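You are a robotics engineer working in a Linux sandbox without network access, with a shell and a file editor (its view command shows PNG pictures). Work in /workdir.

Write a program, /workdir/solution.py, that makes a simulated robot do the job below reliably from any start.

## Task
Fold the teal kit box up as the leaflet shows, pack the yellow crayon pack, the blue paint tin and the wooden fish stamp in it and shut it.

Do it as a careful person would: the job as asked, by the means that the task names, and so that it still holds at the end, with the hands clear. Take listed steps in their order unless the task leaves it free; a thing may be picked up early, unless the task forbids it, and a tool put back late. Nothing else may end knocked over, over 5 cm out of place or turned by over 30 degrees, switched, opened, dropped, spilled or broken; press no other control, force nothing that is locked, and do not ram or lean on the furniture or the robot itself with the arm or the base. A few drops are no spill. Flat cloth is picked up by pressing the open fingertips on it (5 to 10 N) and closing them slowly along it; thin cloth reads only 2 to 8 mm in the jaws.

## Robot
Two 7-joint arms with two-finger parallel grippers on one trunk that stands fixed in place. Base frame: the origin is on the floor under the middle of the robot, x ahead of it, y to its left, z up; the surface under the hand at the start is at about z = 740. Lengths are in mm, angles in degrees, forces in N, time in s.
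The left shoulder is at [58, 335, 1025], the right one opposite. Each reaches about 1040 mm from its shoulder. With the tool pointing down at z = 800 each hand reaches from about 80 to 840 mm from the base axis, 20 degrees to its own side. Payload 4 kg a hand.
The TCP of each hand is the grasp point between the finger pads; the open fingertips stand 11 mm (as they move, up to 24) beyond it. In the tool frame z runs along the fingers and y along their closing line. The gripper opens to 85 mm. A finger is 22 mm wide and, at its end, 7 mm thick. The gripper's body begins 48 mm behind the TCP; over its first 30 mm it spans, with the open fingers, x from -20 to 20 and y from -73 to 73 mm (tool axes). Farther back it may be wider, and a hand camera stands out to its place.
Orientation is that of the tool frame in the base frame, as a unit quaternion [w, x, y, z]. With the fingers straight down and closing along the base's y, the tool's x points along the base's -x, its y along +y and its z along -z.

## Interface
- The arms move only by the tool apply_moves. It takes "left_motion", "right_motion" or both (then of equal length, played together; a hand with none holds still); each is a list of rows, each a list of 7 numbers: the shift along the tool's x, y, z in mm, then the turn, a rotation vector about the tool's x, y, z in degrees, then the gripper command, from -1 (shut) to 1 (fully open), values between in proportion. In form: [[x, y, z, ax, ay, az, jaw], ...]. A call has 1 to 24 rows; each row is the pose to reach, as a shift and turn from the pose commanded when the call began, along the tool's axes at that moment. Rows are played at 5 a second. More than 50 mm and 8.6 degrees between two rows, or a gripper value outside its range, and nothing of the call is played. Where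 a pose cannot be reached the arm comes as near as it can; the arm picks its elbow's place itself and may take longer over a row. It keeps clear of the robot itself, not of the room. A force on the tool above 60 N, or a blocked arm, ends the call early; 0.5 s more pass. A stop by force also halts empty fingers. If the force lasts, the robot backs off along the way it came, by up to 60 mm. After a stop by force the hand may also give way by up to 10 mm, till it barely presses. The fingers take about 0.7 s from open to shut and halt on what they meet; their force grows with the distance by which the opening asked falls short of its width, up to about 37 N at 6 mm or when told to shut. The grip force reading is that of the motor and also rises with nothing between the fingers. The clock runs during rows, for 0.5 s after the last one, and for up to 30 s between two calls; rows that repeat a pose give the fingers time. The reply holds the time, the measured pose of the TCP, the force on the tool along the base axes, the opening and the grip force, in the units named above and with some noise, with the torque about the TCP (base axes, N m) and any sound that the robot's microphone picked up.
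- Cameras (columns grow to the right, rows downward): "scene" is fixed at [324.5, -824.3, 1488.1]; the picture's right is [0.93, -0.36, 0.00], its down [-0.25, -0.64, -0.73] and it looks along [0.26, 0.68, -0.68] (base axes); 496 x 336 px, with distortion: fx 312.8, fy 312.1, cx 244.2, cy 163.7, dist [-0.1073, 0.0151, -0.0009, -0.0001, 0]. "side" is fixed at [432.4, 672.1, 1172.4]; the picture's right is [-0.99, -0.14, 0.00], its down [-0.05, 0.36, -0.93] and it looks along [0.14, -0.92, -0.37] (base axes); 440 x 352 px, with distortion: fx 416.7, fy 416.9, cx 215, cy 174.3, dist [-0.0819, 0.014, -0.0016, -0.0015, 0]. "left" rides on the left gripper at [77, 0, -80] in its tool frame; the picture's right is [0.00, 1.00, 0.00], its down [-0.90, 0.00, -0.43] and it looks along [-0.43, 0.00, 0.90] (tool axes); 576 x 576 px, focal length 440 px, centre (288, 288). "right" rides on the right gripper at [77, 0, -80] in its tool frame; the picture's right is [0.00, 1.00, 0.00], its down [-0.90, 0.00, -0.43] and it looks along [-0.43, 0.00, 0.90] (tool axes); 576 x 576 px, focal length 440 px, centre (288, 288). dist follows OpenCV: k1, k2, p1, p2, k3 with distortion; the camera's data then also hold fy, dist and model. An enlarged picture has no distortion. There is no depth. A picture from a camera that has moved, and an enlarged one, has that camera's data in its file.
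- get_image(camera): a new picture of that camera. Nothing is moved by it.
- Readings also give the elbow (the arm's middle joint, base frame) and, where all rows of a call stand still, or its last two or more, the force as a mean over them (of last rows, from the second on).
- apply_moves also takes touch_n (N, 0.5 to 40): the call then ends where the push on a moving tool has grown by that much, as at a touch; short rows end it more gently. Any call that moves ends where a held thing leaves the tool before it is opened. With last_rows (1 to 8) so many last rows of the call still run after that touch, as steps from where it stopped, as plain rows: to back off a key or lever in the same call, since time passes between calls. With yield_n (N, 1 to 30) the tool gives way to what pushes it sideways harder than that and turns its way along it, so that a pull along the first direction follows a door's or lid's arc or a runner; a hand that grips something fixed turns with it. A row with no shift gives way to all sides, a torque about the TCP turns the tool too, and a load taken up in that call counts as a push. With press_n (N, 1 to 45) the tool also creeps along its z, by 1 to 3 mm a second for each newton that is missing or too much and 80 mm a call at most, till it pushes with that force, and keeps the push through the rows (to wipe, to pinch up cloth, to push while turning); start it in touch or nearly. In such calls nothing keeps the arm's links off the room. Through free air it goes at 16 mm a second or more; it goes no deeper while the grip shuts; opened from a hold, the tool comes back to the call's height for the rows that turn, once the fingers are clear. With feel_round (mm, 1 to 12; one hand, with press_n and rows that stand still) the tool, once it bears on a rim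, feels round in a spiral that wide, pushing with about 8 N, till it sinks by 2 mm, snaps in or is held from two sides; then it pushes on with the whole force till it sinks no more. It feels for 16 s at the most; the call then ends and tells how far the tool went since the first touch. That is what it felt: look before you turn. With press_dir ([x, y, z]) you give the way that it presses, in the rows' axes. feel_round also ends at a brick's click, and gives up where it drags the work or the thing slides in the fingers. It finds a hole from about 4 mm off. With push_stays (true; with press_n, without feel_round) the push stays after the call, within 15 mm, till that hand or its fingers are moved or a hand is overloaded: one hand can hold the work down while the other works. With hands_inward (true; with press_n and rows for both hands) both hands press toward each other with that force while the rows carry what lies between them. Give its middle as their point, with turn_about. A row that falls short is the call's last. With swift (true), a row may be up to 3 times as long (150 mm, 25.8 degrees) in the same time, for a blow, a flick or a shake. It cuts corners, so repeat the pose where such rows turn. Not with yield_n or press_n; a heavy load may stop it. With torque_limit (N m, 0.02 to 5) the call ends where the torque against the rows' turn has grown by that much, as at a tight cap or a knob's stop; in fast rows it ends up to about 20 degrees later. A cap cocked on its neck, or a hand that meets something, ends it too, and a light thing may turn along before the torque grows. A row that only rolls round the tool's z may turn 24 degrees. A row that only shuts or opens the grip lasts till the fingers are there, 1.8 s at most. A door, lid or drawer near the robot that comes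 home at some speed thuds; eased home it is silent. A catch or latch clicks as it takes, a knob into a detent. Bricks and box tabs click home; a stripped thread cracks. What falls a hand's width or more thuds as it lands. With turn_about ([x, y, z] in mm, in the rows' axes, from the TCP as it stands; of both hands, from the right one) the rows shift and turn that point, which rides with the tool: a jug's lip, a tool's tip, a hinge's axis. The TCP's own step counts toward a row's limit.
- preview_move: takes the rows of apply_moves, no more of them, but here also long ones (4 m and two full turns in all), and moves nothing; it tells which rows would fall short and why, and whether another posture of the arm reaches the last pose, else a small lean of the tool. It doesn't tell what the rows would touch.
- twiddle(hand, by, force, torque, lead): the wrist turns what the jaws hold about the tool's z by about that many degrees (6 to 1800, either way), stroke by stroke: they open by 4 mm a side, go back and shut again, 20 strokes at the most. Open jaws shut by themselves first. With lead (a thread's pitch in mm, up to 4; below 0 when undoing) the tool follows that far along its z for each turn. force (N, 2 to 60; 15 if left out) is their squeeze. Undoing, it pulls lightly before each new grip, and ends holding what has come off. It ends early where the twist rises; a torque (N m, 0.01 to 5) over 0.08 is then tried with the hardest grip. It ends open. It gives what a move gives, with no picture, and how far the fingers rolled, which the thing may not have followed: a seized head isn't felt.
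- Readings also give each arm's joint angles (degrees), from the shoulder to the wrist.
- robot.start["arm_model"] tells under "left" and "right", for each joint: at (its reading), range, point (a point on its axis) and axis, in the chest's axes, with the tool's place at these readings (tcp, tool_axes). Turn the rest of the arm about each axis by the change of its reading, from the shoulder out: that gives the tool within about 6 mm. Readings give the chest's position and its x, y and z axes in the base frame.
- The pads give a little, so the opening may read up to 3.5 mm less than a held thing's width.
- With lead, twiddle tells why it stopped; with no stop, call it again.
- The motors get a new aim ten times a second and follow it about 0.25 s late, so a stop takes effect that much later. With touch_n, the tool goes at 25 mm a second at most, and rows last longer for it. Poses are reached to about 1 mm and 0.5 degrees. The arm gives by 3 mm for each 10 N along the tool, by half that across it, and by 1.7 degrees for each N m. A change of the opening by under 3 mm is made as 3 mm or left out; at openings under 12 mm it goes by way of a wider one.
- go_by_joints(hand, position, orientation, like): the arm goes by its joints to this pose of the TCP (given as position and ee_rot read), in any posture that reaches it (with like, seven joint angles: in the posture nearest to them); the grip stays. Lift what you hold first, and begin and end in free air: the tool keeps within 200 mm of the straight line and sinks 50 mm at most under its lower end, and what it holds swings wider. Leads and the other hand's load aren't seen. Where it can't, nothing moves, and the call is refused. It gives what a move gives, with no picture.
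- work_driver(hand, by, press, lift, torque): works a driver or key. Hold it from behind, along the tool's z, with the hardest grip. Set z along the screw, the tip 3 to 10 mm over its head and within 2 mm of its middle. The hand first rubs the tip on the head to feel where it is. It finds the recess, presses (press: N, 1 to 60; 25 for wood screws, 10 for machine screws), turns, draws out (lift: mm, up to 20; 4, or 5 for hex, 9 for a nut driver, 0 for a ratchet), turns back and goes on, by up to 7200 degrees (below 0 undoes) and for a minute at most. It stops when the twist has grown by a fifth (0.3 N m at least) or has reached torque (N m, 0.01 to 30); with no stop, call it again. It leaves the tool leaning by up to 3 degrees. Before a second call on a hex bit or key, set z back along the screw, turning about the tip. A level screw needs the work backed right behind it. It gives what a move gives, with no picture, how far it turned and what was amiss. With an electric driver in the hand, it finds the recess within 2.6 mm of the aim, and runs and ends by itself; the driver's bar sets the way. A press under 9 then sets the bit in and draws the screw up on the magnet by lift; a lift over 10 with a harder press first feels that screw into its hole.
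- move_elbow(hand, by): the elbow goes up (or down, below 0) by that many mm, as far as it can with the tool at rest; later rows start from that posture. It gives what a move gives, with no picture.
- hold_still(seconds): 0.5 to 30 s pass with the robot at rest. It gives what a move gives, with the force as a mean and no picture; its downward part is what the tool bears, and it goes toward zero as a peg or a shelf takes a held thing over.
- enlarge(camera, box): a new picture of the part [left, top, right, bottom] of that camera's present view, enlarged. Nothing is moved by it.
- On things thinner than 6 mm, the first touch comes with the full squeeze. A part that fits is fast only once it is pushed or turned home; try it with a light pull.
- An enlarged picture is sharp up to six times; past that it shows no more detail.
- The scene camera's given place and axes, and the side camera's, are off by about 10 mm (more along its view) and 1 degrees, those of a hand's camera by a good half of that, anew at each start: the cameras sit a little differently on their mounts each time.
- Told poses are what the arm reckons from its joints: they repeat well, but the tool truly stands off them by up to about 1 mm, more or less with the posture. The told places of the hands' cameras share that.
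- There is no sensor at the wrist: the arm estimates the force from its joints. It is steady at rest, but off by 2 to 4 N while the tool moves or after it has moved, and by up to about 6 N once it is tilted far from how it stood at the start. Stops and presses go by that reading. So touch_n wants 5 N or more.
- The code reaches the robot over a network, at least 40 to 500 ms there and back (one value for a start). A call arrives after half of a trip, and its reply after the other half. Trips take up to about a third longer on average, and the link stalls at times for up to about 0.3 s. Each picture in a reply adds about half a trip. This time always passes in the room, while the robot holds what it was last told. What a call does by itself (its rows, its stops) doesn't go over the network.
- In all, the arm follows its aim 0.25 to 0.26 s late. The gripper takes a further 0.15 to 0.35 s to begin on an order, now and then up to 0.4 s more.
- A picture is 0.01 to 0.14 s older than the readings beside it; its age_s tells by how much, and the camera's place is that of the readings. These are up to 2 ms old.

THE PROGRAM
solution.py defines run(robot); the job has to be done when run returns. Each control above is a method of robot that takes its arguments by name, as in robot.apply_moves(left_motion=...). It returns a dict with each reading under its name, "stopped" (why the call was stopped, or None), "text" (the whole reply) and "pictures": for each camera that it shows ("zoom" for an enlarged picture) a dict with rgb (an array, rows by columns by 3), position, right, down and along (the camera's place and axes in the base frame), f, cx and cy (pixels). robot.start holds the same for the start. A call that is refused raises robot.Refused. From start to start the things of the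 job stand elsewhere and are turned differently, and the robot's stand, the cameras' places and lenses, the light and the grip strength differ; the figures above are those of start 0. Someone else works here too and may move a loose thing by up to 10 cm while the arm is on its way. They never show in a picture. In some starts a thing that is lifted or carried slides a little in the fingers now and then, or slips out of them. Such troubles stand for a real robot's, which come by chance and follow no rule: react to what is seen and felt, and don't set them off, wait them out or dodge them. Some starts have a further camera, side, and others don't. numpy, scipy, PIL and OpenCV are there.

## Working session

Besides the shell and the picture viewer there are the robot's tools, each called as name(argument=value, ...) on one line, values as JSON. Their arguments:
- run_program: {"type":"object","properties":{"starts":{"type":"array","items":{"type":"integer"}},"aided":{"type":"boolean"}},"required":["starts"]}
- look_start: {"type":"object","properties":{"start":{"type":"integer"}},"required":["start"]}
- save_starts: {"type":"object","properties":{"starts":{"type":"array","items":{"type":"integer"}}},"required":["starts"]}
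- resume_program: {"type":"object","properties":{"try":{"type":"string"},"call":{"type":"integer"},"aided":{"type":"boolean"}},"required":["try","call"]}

Start 0 reads:
t: 0.0
left_position: [490.6, 235.5, 1052.4]
left_ee_rot: [0.0, -0.002, 1.0, 0.0]
left_force: [0.0, 0.0, 0.0]
left_wrist_torque: [0.0, 0.0, 0.0]
left_finger_gap: 85.1
left_finger_force: 0.0
left_joint angles: [-27.5, 32.8, -68.5, 81.6, 30.4, 85.7, 140.0]
left_elbow: [253.0, 440.9, 1382.2]
right_position: [478.5, -257.6, 1038.6]
right_ee_rot: [0.0, 0.0, 1.0, 0.0]
right_force: [0.0, 0.0, 0.0]
right_wrist_torque: [0.0, 0.0, 0.0]
right_finger_gap: 85.1
right_finger_force: 0.0
right_joint angles: [-27.4, 25.8, -56.2, 86.7, 21.7, 79.0, 149.7]
right_elbow: [215.1, -418.9, 1406.0]
chest position: [-0.1, -0.1, 1024.9]
chest axes: [[1.0, 0.0004, 0.0], [-0.0004, 1.0, 0.0], [0.0, 0.0, 1.0]]
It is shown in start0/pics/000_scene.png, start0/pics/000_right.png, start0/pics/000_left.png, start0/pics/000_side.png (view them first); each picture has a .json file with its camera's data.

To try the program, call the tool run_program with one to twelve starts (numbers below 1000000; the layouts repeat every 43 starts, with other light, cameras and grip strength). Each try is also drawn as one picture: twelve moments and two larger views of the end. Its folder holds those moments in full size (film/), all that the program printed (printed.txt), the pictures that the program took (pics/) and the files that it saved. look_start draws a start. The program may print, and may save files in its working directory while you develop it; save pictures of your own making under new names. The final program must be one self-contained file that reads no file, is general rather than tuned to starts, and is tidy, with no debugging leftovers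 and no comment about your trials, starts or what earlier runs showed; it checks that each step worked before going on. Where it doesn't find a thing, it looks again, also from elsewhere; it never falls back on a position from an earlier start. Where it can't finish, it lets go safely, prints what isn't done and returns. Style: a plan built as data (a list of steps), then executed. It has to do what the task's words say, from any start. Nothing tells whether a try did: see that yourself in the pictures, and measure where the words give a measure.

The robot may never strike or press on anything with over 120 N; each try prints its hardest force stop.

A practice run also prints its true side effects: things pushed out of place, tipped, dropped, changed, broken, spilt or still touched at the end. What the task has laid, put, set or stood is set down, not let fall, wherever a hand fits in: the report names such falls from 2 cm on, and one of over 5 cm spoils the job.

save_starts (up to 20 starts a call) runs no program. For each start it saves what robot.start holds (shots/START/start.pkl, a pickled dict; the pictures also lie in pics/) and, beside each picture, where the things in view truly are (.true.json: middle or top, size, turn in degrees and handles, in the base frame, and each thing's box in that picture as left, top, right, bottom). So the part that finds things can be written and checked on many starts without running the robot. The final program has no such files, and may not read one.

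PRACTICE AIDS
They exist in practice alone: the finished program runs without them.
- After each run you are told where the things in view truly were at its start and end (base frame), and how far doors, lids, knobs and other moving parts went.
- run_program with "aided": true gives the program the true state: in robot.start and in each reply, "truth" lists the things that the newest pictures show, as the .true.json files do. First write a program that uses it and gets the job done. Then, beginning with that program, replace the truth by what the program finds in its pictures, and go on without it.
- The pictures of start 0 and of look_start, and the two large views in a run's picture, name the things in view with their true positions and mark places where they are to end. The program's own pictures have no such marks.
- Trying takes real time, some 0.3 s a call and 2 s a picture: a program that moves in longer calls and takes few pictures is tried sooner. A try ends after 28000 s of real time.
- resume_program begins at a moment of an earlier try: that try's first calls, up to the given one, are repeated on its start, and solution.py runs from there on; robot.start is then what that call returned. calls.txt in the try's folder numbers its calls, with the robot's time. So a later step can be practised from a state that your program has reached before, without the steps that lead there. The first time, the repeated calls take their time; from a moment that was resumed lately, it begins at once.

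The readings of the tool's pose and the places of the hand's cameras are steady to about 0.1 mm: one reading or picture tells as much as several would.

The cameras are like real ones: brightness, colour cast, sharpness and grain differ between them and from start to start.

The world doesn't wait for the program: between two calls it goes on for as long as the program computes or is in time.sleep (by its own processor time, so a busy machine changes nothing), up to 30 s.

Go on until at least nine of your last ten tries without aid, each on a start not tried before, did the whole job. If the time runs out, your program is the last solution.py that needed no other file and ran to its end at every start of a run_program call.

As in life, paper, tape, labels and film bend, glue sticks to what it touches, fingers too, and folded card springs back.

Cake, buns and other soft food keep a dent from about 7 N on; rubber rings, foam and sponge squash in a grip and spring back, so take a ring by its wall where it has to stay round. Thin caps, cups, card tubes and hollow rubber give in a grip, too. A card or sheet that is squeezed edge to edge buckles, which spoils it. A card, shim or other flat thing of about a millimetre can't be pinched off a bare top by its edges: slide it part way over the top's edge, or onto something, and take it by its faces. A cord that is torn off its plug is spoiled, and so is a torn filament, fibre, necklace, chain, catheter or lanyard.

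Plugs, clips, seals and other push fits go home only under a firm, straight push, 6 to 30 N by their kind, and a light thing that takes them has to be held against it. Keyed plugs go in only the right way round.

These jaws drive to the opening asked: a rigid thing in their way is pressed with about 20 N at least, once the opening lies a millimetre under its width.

```bash
cd /workdir; ls -laR . | head -50; for f in start0/pics/*.json; do echo $f; cat $f; echo; done; nproc; free -g; python3 -c "import numpy, scipy, cv2, PIL; print(numpy.__version__, scipy.__version__, cv2.__version__, PIL.__version__)"; python3 --version
```

```text
.:
total 16
drwxr-xr-x  4 agent agent 4096 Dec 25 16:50 .
drwxr-xr-x 22 root  root  4096 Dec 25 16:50 ..
drwxr-xr-x  2 agent agent 4096 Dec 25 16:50 pics
drwxr-xr-x  3 agent agent 4096 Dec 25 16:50 start0

./pics:
total 8
drwxr-xr-x 2 agent agent 4096 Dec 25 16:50 .
drwxr-xr-x 4 agent agent 4096 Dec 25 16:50 ..

./start0:
total 12
drwxr-xr-x 3 agent agent 4096 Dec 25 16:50 .
drwxr-xr-x 4 agent agent 4096 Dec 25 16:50 ..
drwxr-xr-x 2 agent agent 4096 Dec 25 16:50 pics

./start0/pics:
total 1336
drwxr-xr-x 2 agent agent   4096 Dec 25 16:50 .
drwxr-xr-x 3 agent agent   4096 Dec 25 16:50 ..
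-rw-r--r-- 1 agent agent    193 Jan  1  1970 000_left.json
-rw-r--r-- 1 agent agent 410306 Jan  1  1970 000_left.png
-rw-r--r-- 1 agent agent    193 Jan  1  1970 000_right.json
-rw-r--r-- 1 agent agent 412350 Jan  1  1970 000_right.png
-rw-r--r-- 1 agent agent    277 Jan  1  1970 000_scene.json
-rw-r--r-- 1 agent agent 250579 Jan  1  1970 000_scene.png
-rw-r--r-- 1 agent agent    274 Jan  1  1970 000_side.json
-rw-r--r-- 1 agent agent 259828 Jan  1  1970 000_side.png
start0/pics/000_left.json
{"position": [413.9, 234.4, 1132.7], "right": [-0.0018, 1.0, 0.0005], "down": [0.9022, 0.0013, 0.4313], "along": [0.4313, 0.0012, -0.9022], "f": 440.4, "cx": 288.0, "cy": 288.0, "age_s": 0.025}
start0/pics/000_right.json
{"position": [402.4, -257.6, 1118.5], "right": [0.0005, 1.0, 0.0009], "down": [0.9025, -0.0008, 0.4307], "along": [0.4307, 0.0006, -0.9025], "f": 440.4, "cx": 288.0, "cy": 288.0, "age_s": 0.03}
start0/pics/000_scene.json
{"position": [324.5, -824.3, 1488.1], "right": [0.9328, -0.3605, 0.0], "down": [-0.2461, -0.6367, -0.7308], "along": [0.2634, 0.6817, -0.6826], "f": 312.8, "cx": 244.2, "cy": 163.7, "fy": 312.1, "dist": [-0.1073, 0.0151, -0.0009, -0.0001, 0], "model": "radial", "age_s": 0.068}
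start0/pics/000_side.json
{"position": [432.4, 672.1, 1172.4], "right": [-0.9894, -0.145, 0.0], "down": [-0.0531, 0.3624, -0.9305], "along": [0.135, -0.9207, -0.3663], "f": 416.7, "cx": 215.0, "cy": 174.3, "fy": 416.9, "dist": [-0.0819, 0.014, -0.0016, -0.0015, 0], "model": "radial", "age_s": 0.077}
2
               total        used        free      shared  buff/cache   available
Mem:               3           0           3           0           0           3
Swap:              0           0           0
2.3.5 1.16.1 4.12.0 12.3.0
Python 3.13.15
```

View /workdir/start0/pics/000_scene.png

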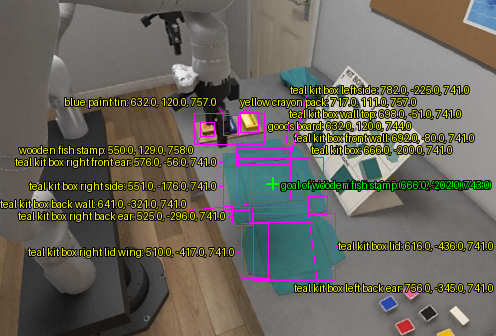

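View /workdir/start0/pics/000_right.png

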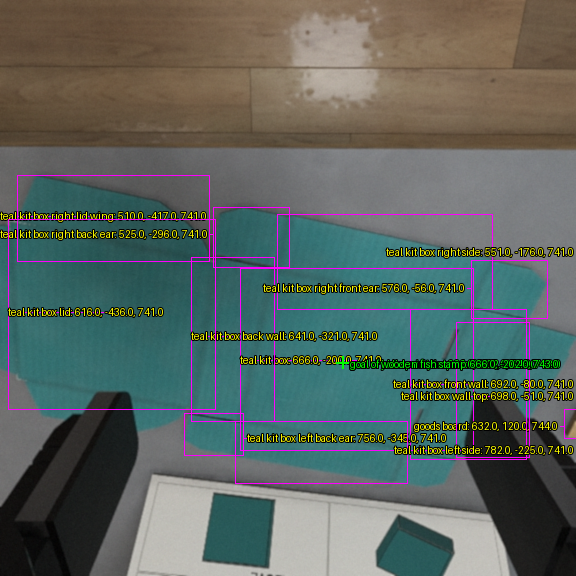

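View /workdir/start0/pics/000_left.png

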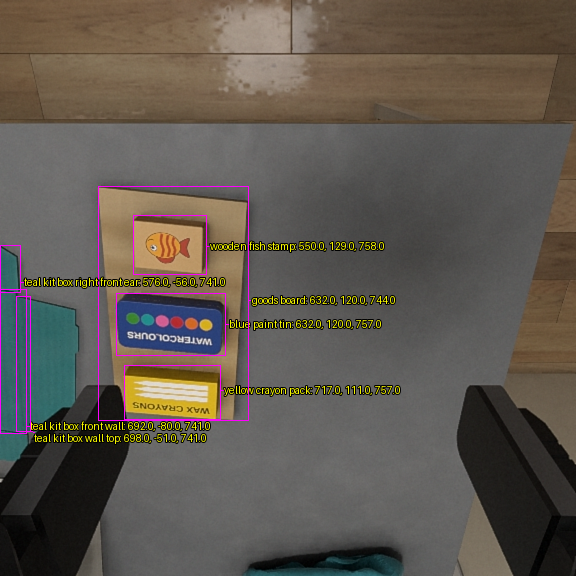

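View /workdir/start0/pics/000_side.png

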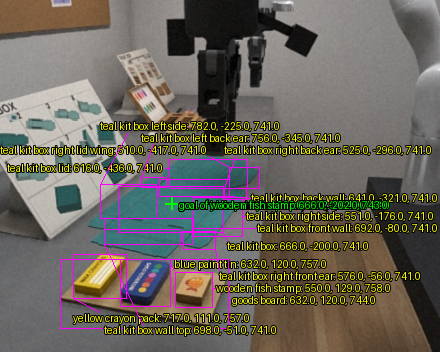

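save_starts(starts=[0,1,2,3,4,5,6,7,8,9,10,11,12,13,14,15,16,17,18,19])

```text
shots/0: start.pkl, pics/000_scene.true.json, pics/000_right.true.json, pics/000_left.true.json, pics/000_side.true.json
shots/1: start.pkl, pics/000_scene.true.json, pics/000_right.true.json, pics/000_left.true.json, pics/000_side.true.json
shots/2: start.pkl, pics/000_scene.true.json, pics/000_right.true.json, pics/000_left.true.json, pics/000_side.true.json
shots/3: start.pkl, pics/000_scene.true.json, pics/000_right.true.json, pics/000_left.true.json, pics/000_side.true.json
shots/4: start.pkl, pics/000_scene.true.json, pics/000_right.true.json, pics/000_left.true.json, pics/000_side.true.json
shots/5: start.pkl, pics/000_scene.true.json, pics/000_right.true.json, pics/000_left.true.json, pics/000_side.true.json
shots/6: start.pkl, pics/000_scene.true.json, pics/000_right.true.json, pics/000_left.true.json, pics/000_side.true.json
shots/7: start.pkl, pics/000_scene.true.json, pics/000_right.true.json, pics/000_left.true.json, pics/000_side.true.json
shots/8: start.pkl, pics/000_scene.true.json, pics/000_right.true.json, pics/000_left.true.json, pics/000_side.true.json
shots/9: start.pkl, pics/000_scene.true.json, pics/000_right.true.json, pics/000_left.true.json, pics/000_side.true.json
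shots/10: start.pkl, pics/000_scene.true.json, pics/000_right.true.json, pics/000_left.true.json, pics/000_side.true.json
shots/11: start.pkl, pics/000_scene.true.json, pics/000_right.true.json, pics/000_left.true.json, pics/000_side.true.json
shots/12: start.pkl, pics/000_scene.true.json, pics/000_right.true.json, pics/000_left.true.json, pics/000_side.true.json
shots/13: start.pkl, pics/000_scene.true.json, pics/000_right.true.json, pics/000_left.true.json, pics/000_side.true.json
shots/14: start.pkl, pics/000_scene.true.json, pics/000_right.true.json, pics/000_left.true.json, pics/000_side.true.json
shots/15: start.pkl, pics/000_scene.true.json, pics/000_right.true.json, pics/000_left.true.json, pics/000_side.true.json
shots/16: start.pkl, pics/000_scene.true.json, pics/000_right.true.json, pics/000_left.true.json, pics/000_side.true.json
shots/17: start.pkl, pics/000_scene.true.json, pics/000_right.true.json, pics/000_left.true.json, pics/000_side.true.json
shots/18: start.pkl, pics/000_scene.true.json, pics/000_right.true.json, pics/000_left.true.json, pics/000_side.true.json
shots/19: start.pkl, pics/000_scene.true.json, pics/000_right.true.json, pics/000_left.true.json, pics/000_side.true.json
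```

```bash
cd /workdir; ls shots/0 shots/0/pics; python3 -c "
import json
for c in ['scene','right']:
    d=json.load(open(f'shots/0/pics/000_{c}.true.json'))
    print(type(d))
    if isinstance(d,dict):
        for k,v in d.items(): 
            if isinstance(v,list):
                for e in v: print(k,e)
            else: print(k,v)
    else:
        for e in d: print(e)
import pickle
s=pickle.load(open('shots/0/start.pkl','rb'))
for k,v in s.items():
    if k!='pictures': print(k,v)
print({k:list(v.keys()) for k,v in s['pictures'].items()})
"
```

```text
shots/0:
pics
start.pkl

shots/0/pics:
000_left.json
000_left.png
000_left.true.json
000_right.json
000_right.png
000_right.true.json
000_scene.json
000_scene.png
000_scene.true.json
000_side.json
000_side.png
000_side.true.json
<class 'dict'>
time_s 0.0
things {'name': 'teal kit box', 'centre': [666.0, -200.0, 741.0], 'size': [183.0, 193.0, 3.0], 'yaw': 168.0, 'tilt': 0, 'foot_top_z': [740.0, 743.0], 'box': [239, 158, 307, 207]}
things {'name': 'yellow crayon pack', 'centre': [717.0, 111.0, 757.0], 'size': [95.0, 48.0, 18.0], 'yaw': -96.0, 'tilt': 0, 'foot_top_z': [748.0, 766.0], 'box': [240, 112, 258, 132]}
things {'name': 'teal kit box inside', 'top': [666.0, -202.0, 743.0], 'size': [156.0, 156.0], 'yaw': 168.0}
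things {'name': 'blue paint tin', 'centre': [632.0, 120.0, 757.0], 'size': [100.0, 52.0, 19.0], 'yaw': -96.0, 'tilt': 0, 'foot_top_z': [748.0, 767.0], 'box': [223, 115, 238, 135]}
things {'name': 'wooden fish stamp', 'centre': [550.0, 129.0, 758.0], 'size': [60.0, 44.0, 20.0], 'yaw': -96.0, 'tilt': 0, 'foot_top_z': [748.0, 768.0], 'box': [200, 122, 214, 136]}
things {'name': 'teal kit box right back ear', 'centre': [525.0, -296.0, 741.0], 'handles': [[525.0, -319.0, 741.0]], 'moves': 'turns', 'axis': [-0.98, 0.21, 0.0], 'pivot': [531.0, -267.0, 741.0], 'now': 0.0, 'shut_open': [90.0, 0.0], 'box': [232, 207, 252, 225]}
things {'name': 'teal kit box right side', 'centre': [551.0, -176.0, 741.0], 'moves': 'turns', 'axis': [0.21, 0.98, 0.0], 'pivot': [577.0, -181.0, 741.0], 'now': 0.0, 'shut_open': [90.0, 0.0], 'box': [223, 165, 249, 210]}
things {'name': 'teal kit box right lid wing', 'centre': [510.0, -417.0, 741.0], 'handles': [[492.0, -426.0, 741.0]], 'moves': 'turns', 'axis': [0.21, 0.98, 0.0], 'pivot': [531.0, -418.0, 741.0], 'now': 0.0, 'shut_open': [90.0, 0.0], 'box': [241, 223, 268, 278]}
things {'name': 'teal kit box back wall', 'centre': [641.0, -321.0, 741.0], 'moves': 'turns', 'axis': [-0.98, 0.21, 0.0], 'pivot': [646.0, -295.0, 741.0], 'now': -0.0, 'shut_open': [90.0, 0.0], 'box': [249, 199, 313, 222]}
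things {'name': 'goods board', 'centre': [632.0, 120.0, 744.0], 'size': [130.0, 250.0, 8.0], 'yaw': -96.0, 'tilt': 0, 'foot_top_z': [740.0, 748.0], 'box': [194, 113, 264, 144]}
things {'name': 'teal kit box right front ear', 'centre': [576.0, -56.0, 741.0], 'handles': [[585.0, -35.0, 741.0]], 'moves': 'turns', 'axis': [0.98, -0.21, 0.0], 'pivot': [570.0, -84.0, 741.0], 'now': -0.0, 'shut_open': [90.0, 0.0], 'box': [223, 153, 238, 167]}
things {'name': 'teal kit box lid', 'centre': [616.0, -436.0, 741.0], 'moves': 'turns', 'axis': [-0.98, 0.21, 0.0], 'pivot': [635.0, -347.0, 741.0], 'now': 0.0, 'shut_open': [90.0, 0.0], 'box': [253, 213, 335, 280]}
things {'name': 'teal kit box front wall', 'centre': [692.0, -80.0, 741.0], 'moves': 'turns', 'axis': [0.98, -0.21, 0.0], 'pivot': [686.0, -106.0, 741.0], 'now': -0.0, 'shut_open': [90.0, 0.0], 'box': [236, 148, 290, 164]}
things {'name': 'teal kit box left back ear', 'centre': [756.0, -345.0, 741.0], 'handles': [[741.0, -365.0, 741.0]], 'moves': 'turns', 'axis': [-0.98, 0.21, 0.0], 'pivot': [763.0, -316.0, 741.0], 'now': 0.0, 'shut_open': [90.0, 0.0], 'box': [308, 196, 327, 214]}
things {'name': 'teal kit box wall top', 'centre': [698.0, -51.0, 741.0], 'moves': 'turns', 'axis': [0.98, -0.21, 0.0], 'pivot': [697.0, -54.0, 741.0], 'now': -0.0, 'shut_open': [90.0, 0.0], 'box': [237, 147, 285, 153]}
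things {'name': 'teal kit box left side', 'centre': [782.0, -225.0, 741.0], 'moves': 'turns', 'axis': [-0.21, -0.98, 0.0], 'pivot': [756.0, -219.0, 741.0], 'now': 0.0, 'shut_open': [90.0, 0.0], 'box': [290, 157, 323, 199]}
<class 'dict'>
time_s 0.0
things {'name': 'teal kit box', 'centre': [666.0, -200.0, 741.0], 'size': [183.0, 193.0, 3.0], 'yaw': 168.0, 'tilt': 0, 'foot_top_z': [740.0, 743.0], 'box': [240, 268, 473, 450]}
things {'name': 'yellow crayon pack', 'centre': [717.0, 111.0, 757.0], 'size': [95.0, 48.0, 18.0], 'yaw': -96.0, 'tilt': 0, 'foot_top_z': [748.0, 766.0]}
things {'name': 'teal kit box inside', 'top': [666.0, -202.0, 743.0], 'size': [156.0, 156.0], 'yaw': 168.0}
things {'name': 'blue paint tin', 'centre': [632.0, 120.0, 757.0], 'size': [100.0, 52.0, 19.0], 'yaw': -96.0, 'tilt': 0, 'foot_top_z': [748.0, 767.0]}
things {'name': 'wooden fish stamp', 'centre': [550.0, 129.0, 758.0], 'size': [60.0, 44.0, 20.0], 'yaw': -96.0, 'tilt': 0, 'foot_top_z': [748.0, 768.0]}
things {'name': 'teal kit box right back ear', 'centre': [525.0, -296.0, 741.0], 'handles': [[525.0, -319.0, 741.0]], 'moves': 'turns', 'axis': [-0.98, 0.21, 0.0], 'pivot': [531.0, -267.0, 741.0], 'now': 0.0, 'shut_open': [90.0, 0.0], 'box': [213, 207, 289, 267]}
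things {'name': 'teal kit box right side', 'centre': [551.0, -176.0, 741.0], 'moves': 'turns', 'axis': [0.21, 0.98, 0.0], 'pivot': [577.0, -181.0, 741.0], 'now': 0.0, 'shut_open': [90.0, 0.0], 'box': [277, 214, 492, 309]}
things {'name': 'teal kit box right lid wing', 'centre': [510.0, -417.0, 741.0], 'handles': [[492.0, -426.0, 741.0]], 'moves': 'turns', 'axis': [0.21, 0.98, 0.0], 'pivot': [531.0, -418.0, 741.0], 'now': 0.0, 'shut_open': [90.0, 0.0], 'box': [17, 175, 209, 261]}
things {'name': 'teal kit box back wall', 'centre': [641.0, -321.0, 741.0], 'moves': 'turns', 'axis': [-0.98, 0.21, 0.0], 'pivot': [646.0, -295.0, 741.0], 'now': -0.0, 'shut_open': [90.0, 0.0], 'box': [191, 257, 274, 421]}
things {'name': 'goods board', 'centre': [632.0, 120.0, 744.0], 'size': [130.0, 250.0, 8.0], 'yaw': -96.0, 'tilt': 0, 'foot_top_z': [740.0, 748.0], 'box': [564, 409, 576, 438]}
things {'name': 'teal kit box right front ear', 'centre': [576.0, -56.0, 741.0], 'handles': [[585.0, -35.0, 741.0]], 'moves': 'turns', 'axis': [0.98, -0.21, 0.0], 'pivot': [570.0, -84.0, 741.0], 'now': -0.0, 'shut_open': [90.0, 0.0], 'box': [471, 260, 547, 318]}
things {'name': 'teal kit box lid', 'centre': [616.0, -436.0, 741.0], 'moves': 'turns', 'axis': [-0.98, 0.21, 0.0], 'pivot': [635.0, -347.0, 741.0], 'now': 0.0, 'shut_open': [90.0, 0.0], 'box': [8, 219, 215, 409]}
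things {'name': 'teal kit box front wall', 'centre': [692.0, -80.0, 741.0], 'moves': 'turns', 'axis': [0.98, -0.21, 0.0], 'pivot': [686.0, -106.0, 741.0], 'now': -0.0, 'shut_open': [90.0, 0.0], 'box': [410, 309, 526, 459]}
things {'name': 'teal kit box left back ear', 'centre': [756.0, -345.0, 741.0], 'handles': [[741.0, -365.0, 741.0]], 'moves': 'turns', 'axis': [-0.98, 0.21, 0.0], 'pivot': [763.0, -316.0, 741.0], 'now': 0.0, 'shut_open': [90.0, 0.0], 'box': [184, 413, 243, 455]}
things {'name': 'teal kit box wall top', 'centre': [698.0, -51.0, 741.0], 'moves': 'turns', 'axis': [0.98, -0.21, 0.0], 'pivot': [697.0, -54.0, 741.0], 'now': -0.0, 'shut_open': [90.0, 0.0], 'box': [456, 322, 529, 457]}
things {'name': 'teal kit box left side', 'centre': [782.0, -225.0, 741.0], 'moves': 'turns', 'axis': [-0.21, -0.98, 0.0], 'pivot': [756.0, -219.0, 741.0], 'now': 0.0, 'shut_open': [90.0, 0.0], 'box': [235, 421, 407, 483]}
stopped None
text t: 0.0
left_position: [490.6, 235.5, 1052.4]
left_ee_rot: [0.0, -0.002, 1.0, 0.0]
left_force: [0.0, 0.0, 0.0]
left_wrist_torque: [0.0, 0.0, 0.0]
left_finger_gap: 85.1
left_finger_force: 0.0
left_joint angles: [-27.5, 32.8, -68.5, 81.6, 30.4, 85.7, 140.0]
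left_elbow: [253.0, 440.9, 1382.2]
right_position: [478.5, -257.6, 1038.6]
right_ee_rot: [0.0, 0.0, 1.0, 0.0]
right_force: [0.0, 0.0, 0.0]
right_wrist_torque: [0.0, 0.0, 0.0]
right_finger_gap: 85.1
right_finger_force: 0.0
right_joint angles: [-27.4, 25.8, -56.2, 86.7, 21.7, 79.0, 149.7]
right_elbow: [215.1, -418.9, 1406.0]
chest position: [-0.1, -0.1, 1024.9]
chest axes: [[1.0, 0.0004, 0.0], [-0.0004, 1.0, 0.0], [0.0, 0.0, 1.0]]
t 0.0
left_position [490.6, 235.5, 1052.4]
left_ee_rot [0.0, -0.002, 1.0, 0.0]
left_force [0.0, 0.0, 0.0]
left_wrist_torque [0.0, 0.0, 0.0]
left_finger_gap 85.1
left_finger_force 0.0
left_joint angles [-27.5, 32.8, -68.5, 81.6, 30.4, 85.7, 140.0]
left_elbow [253.0, 440.9, 1382.2]
right_position [478.5, -257.6, 1038.6]
right_ee_rot [0.0, 0.0, 1.0, 0.0]
right_force [0.0, 0.0, 0.0]
right_wrist_torque [0.0, 0.0, 0.0]
right_finger_gap 85.1
right_finger_force 0.0
right_joint angles [-27.4, 25.8, -56.2, 86.7, 21.7, 79.0, 149.7]
right_elbow [215.1, -418.9, 1406.0]
chest position [-0.1, -0.1, 1024.9]
chest axes [[1.0, 0.0004, 0.0], [-0.0004, 1.0, 0.0], [0.0, 0.0, 1.0]]
arm_model {'left': {'at': [-27.45, 32.8, -68.52, 81.58, 30.36, 85.74, 139.96], 'range': [[-175.0, 175.0], [-126.0, 126.0], [-175.0, 175.0], [2.0, 145.0], [-175.0, 175.0], [-117.0, 117.0], [-175.0, 175.0]], 'point': [[60.0, 330.0, -128.4], [57.5, 334.8, 0.0], [155.7, 393.0, 176.8], [253.5, 441.1, 356.9], [409.6, 303.4, 344.9], [490.5, 235.5, 337.1], [490.5, 235.2, 169.7]], 'axis': [[0.0, 0.0, -1.0], [-0.461, 0.8874, 0.0], [0.4807, 0.2497, 0.8406], [0.5253, 0.6856, -0.504], [0.765, -0.6399, -0.0732], [0.6416, 0.767, 0.0001], [0.0009, -0.0006, -1.0]], 'slides': [False, False, False, False, False, False, False], 'tcp': [490.7, 235.2, 27.6], 'tool_axes': [[-1.0, -0.0023, -0.0009], [-0.0023, 1.0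, -0.0006], [0.0009, -0.0006, -1.0]]}, 'right': {'at': [-27.38, 25.84, -56.22, 86.75, 21.68, 78.99, 149.66], 'range': [[-175.0, 175.0], [-126.0, 126.0], [-175.0, 175.0], [2.0, 145.0], [-175.0, 175.0], [-117.0, 117.0], [-175.0, 175.0]], 'point': [[60.0, -330.0, -128.4], [57.5, -334.8, 0.0], [136.0, -382.6, 189.3], [214.8, -419.4, 381.0], [388.8, -310.8, 343.5], [478.5, -258.1, 323.3], [478.5, -258.0, 155.9]], 'axis': [[0.0, 0.0, 1.0], [0.4599, 0.888, 0.0], [-0.387, 0.2005, -0.9], [-0.4086, 0.8377, 0.3623], [-0.8472, -0.4958, 0.1908], [-0.5051, 0.8631, -0.0003], [-0.0004, 0.0002, 1.0]], 'slides': [False, False, False, False, False, False, False], 'tcp': [478.5, -258.0, 13.8], 'tool_axes': [[-1.0, 0.0001, -0.0004], [0.0001, 1.0, -0.0002], [0.0004, -0.0002, -1.0]]}}
{'scene': ['position', 'right', 'down', 'along', 'f', 'cx', 'cy', 'fy', 'dist', 'model', 'age_s', 'rgb'], 'right': ['position', 'right', 'down', 'along', 'f', 'cx', 'cy', 'age_s', 'rgb'], 'left': ['position', 'right', 'down', 'along', 'f', 'cx', 'cy', 'age_s', 'rgb'], 'side': ['position', 'right', 'down', 'along', 'f', 'cx', 'cy', 'fy', 'dist', 'model', 'age_s', 'rgb']}
```

save_starts(starts=[20,21,22,23,24,25,26,27,28,29,30,31,32,33,34,35,36,37,38,39])

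```text
shots/20: start.pkl, pics/000_scene.true.json, pics/000_right.true.json, pics/000_left.true.json, pics/000_side.true.json
shots/21: start.pkl, pics/000_scene.true.json, pics/000_right.true.json, pics/000_left.true.json, pics/000_side.true.json
shots/22: start.pkl, pics/000_scene.true.json, pics/000_right.true.json, pics/000_left.true.json, pics/000_side.true.json
shots/23: start.pkl, pics/000_scene.true.json, pics/000_right.true.json, pics/000_left.true.json, pics/000_side.true.json
shots/24: start.pkl, pics/000_scene.true.json, pics/000_right.true.json, pics/000_left.true.json, pics/000_side.true.json
shots/25: start.pkl, pics/000_scene.true.json, pics/000_right.true.json, pics/000_left.true.json, pics/000_side.true.json
shots/26: start.pkl, pics/000_scene.true.json, pics/000_right.true.json, pics/000_left.true.json, pics/000_side.true.json
shots/27: start.pkl, pics/000_scene.true.json, pics/000_right.true.json, pics/000_left.true.json, pics/000_side.true.json
shots/28: start.pkl, pics/000_scene.true.json, pics/000_right.true.json, pics/000_left.true.json, pics/000_side.true.json
shots/29: start.pkl, pics/000_scene.true.json, pics/000_right.true.json, pics/000_left.true.json, pics/000_side.true.json
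shots/30: start.pkl, pics/000_scene.true.json, pics/000_right.true.json, pics/000_left.true.json, pics/000_side.true.json
shots/31: start.pkl, pics/000_scene.true.json, pics/000_right.true.json, pics/000_left.true.json, pics/000_side.true.json
shots/32: start.pkl, pics/000_scene.true.json, pics/000_right.true.json, pics/000_left.true.json, pics/000_side.true.json
shots/33: start.pkl, pics/000_scene.true.json, pics/000_right.true.json, pics/000_left.true.json, pics/000_side.true.json
shots/34: start.pkl, pics/000_scene.true.json, pics/000_right.true.json, pics/000_left.true.json, pics/000_side.true.json
shots/35: start.pkl, pics/000_scene.true.json, pics/000_right.true.json, pics/000_left.true.json, pics/000_side.true.json
shots/36: start.pkl, pics/000_scene.true.json, pics/000_right.true.json, pics/000_left.true.json, pics/000_side.true.json
shots/37: start.pkl, pics/000_scene.true.json, pics/000_right.true.json, pics/000_left.true.json, pics/000_side.true.json
shots/38: start.pkl, pics/000_scene.true.json, pics/000_right.true.json, pics/000_left.true.json, pics/000_side.true.json
shots/39: start.pkl, pics/000_scene.true.json, pics/000_right.true.json, pics/000_left.true.json, pics/000_side.true.json
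```

save_starts(starts=[40,41,42])

```text
shots/40: start.pkl, pics/000_scene.true.json, pics/000_right.true.json, pics/000_left.true.json, pics/000_side.true.json
shots/41: start.pkl, pics/000_scene.true.json, pics/000_right.true.json, pics/000_left.true.json, pics/000_side.true.json
shots/42: start.pkl, pics/000_scene.true.json, pics/000_right.true.json, pics/000_left.true.json, pics/000_side.true.json
```

```bash
cd /workdir; mkdir -p dev; cat > dev/summ.py <<'E'
import json,pickle,glob,os
for s in range(43):
    if not os.path.exists(f'shots/{s}'): continue
    th={}
    for f in glob.glob(f'shots/{s}/pics/*.true.json'):
        for t in json.load(open(f))['things']: th[t['name']]=t
    st=pickle.load(open(f'shots/{s}/start.pkl','rb'))
    b=th['teal kit box']; g=th.get('goods board')
    print(s,b['centre'],b['size'],b['yaw'],'| board',g['centre'],g['yaw'],'|',[ (n.split()[-1],th[n]['centre'][:2],th[n]['size'],th[n]['yaw']) for n in th if n.split()[0] in('yellow','blue','wooden')], list(st['pictures']), st['left_position'],st['right_position'], st['chest position'])
    if s==0: names=set()
    names|=set(th)
print(names)
E
python3 dev/summ.py
python3 -c "
from PIL import Image
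ims=[Image.open(f'shots/{s}/pics/000_scene.png') for s in range(12)]
print([i.size for i in ims])
W=Image.new('RGB',(640*3,420*4))
for i,im in enumerate(ims): W.paste(im,(640*(i%3),420*(i//3)))
W.save('dev/m.png')
"
```

```text
0 [666.0, -200.0, 741.0] [183.0, 193.0, 3.0] 168.0 | board [632.0, 120.0, 744.0] -96.0 | [('pack', [717.0, 111.0], [95.0, 48.0, 18.0], -96.0), ('tin', [632.0, 120.0], [100.0, 52.0, 19.0], -96.0), ('stamp', [550.0, 129.0], [60.0, 44.0, 20.0], -96.0)] ['scene', 'right', 'left', 'side'] [490.6, 235.5, 1052.4] [478.5, -257.6, 1038.6] [-0.1, -0.1, 1024.9]
1 [589.0, -253.0, 741.0] [183.0, 193.0, 3.0] -166.0 | board [621.0, 70.0, 744.0] -93.0 | [('pack', [706.0, 66.0], [95.0, 48.0, 18.0], -93.0), ('tin', [621.0, 70.0], [100.0, 52.0, 19.0], -93.0), ('stamp', [539.0, 74.0], [60.0, 44.0, 20.0], -93.0)] ['scene', 'right', 'left', 'side'] [438.1, 140.5, 1078.2] [479.4, -255.9, 1027.8] [-0.1, 0.1, 1025.0]
2 [601.0, -99.0, 741.0] [183.0, 193.0, 3.0] 176.0 | board [610.0, 240.0, 744.0] -88.0 | [('pack', [695.0, 243.0], [95.0, 48.0, 18.0], -88.0), ('tin', [610.0, 240.0], [100.0, 52.0, 19.0], -88.0), ('stamp', [528.0, 237.0], [60.0, 44.0, 20.0], -88.0)] ['scene', 'right', 'left', 'side'] [454.1, 299.2, 1045.2] [523.9, -145.4, 1027.4] [0.0, 0.2, 1024.8]
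3 [655.0, -176.0, 741.0] [183.0, 193.0, 3.0] -173.0 | board [559.0, 177.0, 744.0] -81.0 | [('pack', [643.0, 190.0], [95.0, 48.0, 18.0], -81.0), ('tin', [559.0, 177.0], [100.0, 52.0, 19.0], -81.0), ('stamp', [477.0, 164.0], [60.0, 44.0, 20.0], -81.0)] ['scene', 'right', 'left', 'side'] [471.3, 270.9, 1090.4] [513.1, -179.1, 1027.4] [-0.1, 0.1, 1024.8]
4 [514.0, -53.0, 741.0] [183.0, 193.0, 3.0] 168.0 | board [522.0, 261.0, 744.0] -99.0 | [('pack', [606.0, 248.0], [95.0, 48.0, 18.0], -99.0), ('tin', [522.0, 261.0], [100.0, 52.0, 19.0], -99.0), ('stamp', [440.0, 273.0], [60.0, 44.0, 20.0], -99.0)] ['scene', 'right', 'left', 'side'] [483.0, 400.5, 1028.2] [453.5, -75.2, 1095.1] [0.2, 0.0, 1024.8]
5 [561.0, -47.0, 741.0] [183.0, 193.0, 3.0] 172.0 | board [520.0, 258.0, 744.0] -86.0 | [('pack', [605.0, 264.0], [95.0, 48.0, 18.0], -86.0), ('tin', [520.0, 258.0], [100.0, 52.0, 19.0], -86.0), ('stamp', [437.0, 252.0], [60.0, 44.0, 20.0], -86.0)] ['scene', 'right', 'left', 'side'] [492.3, 387.7, 1028.2] [528.3, -126.3, 1004.8] [0.0, -0.2, 1025.0]
6 [652.0, -202.0, 741.0] [183.0, 193.0, 3.0] 162.0 | board [608.0, 120.0, 744.0] -74.0 | [('pack', [690.0, 144.0], [95.0, 48.0, 18.0], -74.0), ('tin', [608.0, 120.0], [100.0, 52.0, 19.0], -74.0), ('stamp', [529.0, 96.0], [60.0, 44.0, 20.0], -74.0)] ['scene', 'right', 'left', 'side'] [517.0, 167.2, 1012.5] [413.5, -201.0, 1075.2] [0.1, -0.0, 1024.8]
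7 [625.0, -147.0, 741.0] [183.0, 193.0, 3.0] 177.0 | board [621.0, 161.0, 744.0] -91.0 | [('pack', [706.0, 159.0], [95.0, 48.0, 18.0], -91.0), ('tin', [621.0, 161.0], [100.0, 52.0, 19.0], -91.0), ('stamp', [538.0, 163.0], [60.0, 44.0, 20.0], -91.0)] ['scene', 'right', 'left', 'side'] [477.2, 260.5, 994.9] [508.6, -190.8, 1019.6] [0.1, -0.1, 1024.7]
8 [614.0, -76.0, 741.0] [183.0, 193.0, 3.0] 172.0 | board [575.0, 258.0, 744.0] -66.0 | [('pack', [653.0, 292.0], [95.0, 48.0, 18.0], -66.0), ('tin', [575.0, 258.0], [100.0, 52.0, 19.0], -66.0), ('stamp', [500.0, 224.0], [60.0, 44.0, 20.0], -66.0)] ['scene', 'right', 'left', 'side'] [470.4, 272.3, 1003.1] [454.2, -71.7, 1070.3] [0.1, -0.2, 1024.7]
9 [503.0, -133.0, 741.0] [183.0, 193.0, 3.0] 176.0 | board [518.0, 175.0, 744.0] -93.0 | [('pack', [603.0, 171.0], [95.0, 48.0, 18.0], -93.0), ('tin', [518.0, 175.0], [100.0, 52.0, 19.0], -93.0), ('stamp', [435.0, 179.0], [60.0, 44.0, 20.0], -93.0)] ['scene', 'right', 'left', 'side'] [483.0, 249.7, 1035.2] [513.7, -176.9, 994.7] [0.2, 0.1, 1024.7]
10 [631.0, -148.0, 741.0] [183.0, 193.0, 3.0] 174.0 | board [620.0, 172.0, 744.0] -97.0 | [('pack', [705.0, 162.0], [95.0, 48.0, 18.0], -97.0), ('tin', [620.0, 172.0], [100.0, 52.0, 19.0], -97.0), ('stamp', [538.0, 182.0], [60.0, 44.0, 20.0], -97.0)] ['scene', 'right', 'left', 'side'] [500.9, 211.5, 1018.4] [515.0, -173.6, 1026.5] [-0.0, -0.0, 1024.9]
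11 [579.0, -87.0, 741.0] [183.0, 193.0, 3.0] -179.0 | board [585.0, 213.0, 744.0] -84.0 | [('pack', [670.0, 222.0], [95.0, 48.0, 18.0], -84.0), ('tin', [585.0, 213.0], [100.0, 52.0, 19.0], -84.0), ('stamp', [503.0, 204.0], [60.0, 44.0, 20.0], -84.0)] ['scene', 'right', 'left', 'side'] [487.0, 240.0, 1063.0] [440.2, -132.7, 1050.6] [-0.0, 0.1, 1025.0]
12 [511.0, -103.0, 741.0] [183.0, 193.0, 3.0] 177.0 | board [504.0, 230.0, 744.0] -92.0 | [('pack', [589.0, 227.0], [95.0, 48.0, 18.0], -92.0), ('tin', [504.0, 230.0], [100.0, 52.0, 19.0], -92.0), ('stamp', [421.0, 233.0], [60.0, 44.0, 20.0], -92.0)] ['scene', 'right', 'left', 'side'] [472.2, 269.8, 1086.2] [429.4, -164.6, 1066.6] [0.1, 0.2, 1024.8]
13 [559.0, -250.0, 741.0] [183.0, 193.0, 3.0] -167.0 | board [540.0, 65.0, 744.0] -73.0 | [('pack', [622.0, 91.0], [95.0, 48.0, 18.0], -73.0), ('tin', [540.0, 65.0], [100.0, 52.0, 19.0], -73.0), ('stamp', [461.0, 41.0], [60.0, 44.0, 20.0], -73.0)] ['scene', 'right', 'left', 'side'] [443.2, 125.8, 1087.3] [481.7, -251.8, 1020.8] [-0.2, 0.2, 1024.8]
[(496, 336), (496, 336), (496, 336), (496, 336), (496, 336), (496, 336), (496, 336), (496, 336), (496, 336), (496, 336), (496, 336), (496, 336)]Traceback (most recent call last):
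  File "/workdir/dev/summ.py", line 9, in <module>
    print(s,b['centre'],b['size'],b['yaw'],'| board',g['centre'],g['yaw'],'|',[ (n.split()[-1],th[n]['centre'][:2],th[n]['size'],th[n]['yaw']) for n in th if n.split()[0] in('yellow','blue','wooden')], list(st['pictures']), st['left_position'],st['right_position'], st['chest position'])
                                                     ~^^^^^^^^^^
TypeError: 'NoneType' object is not subscriptable
```

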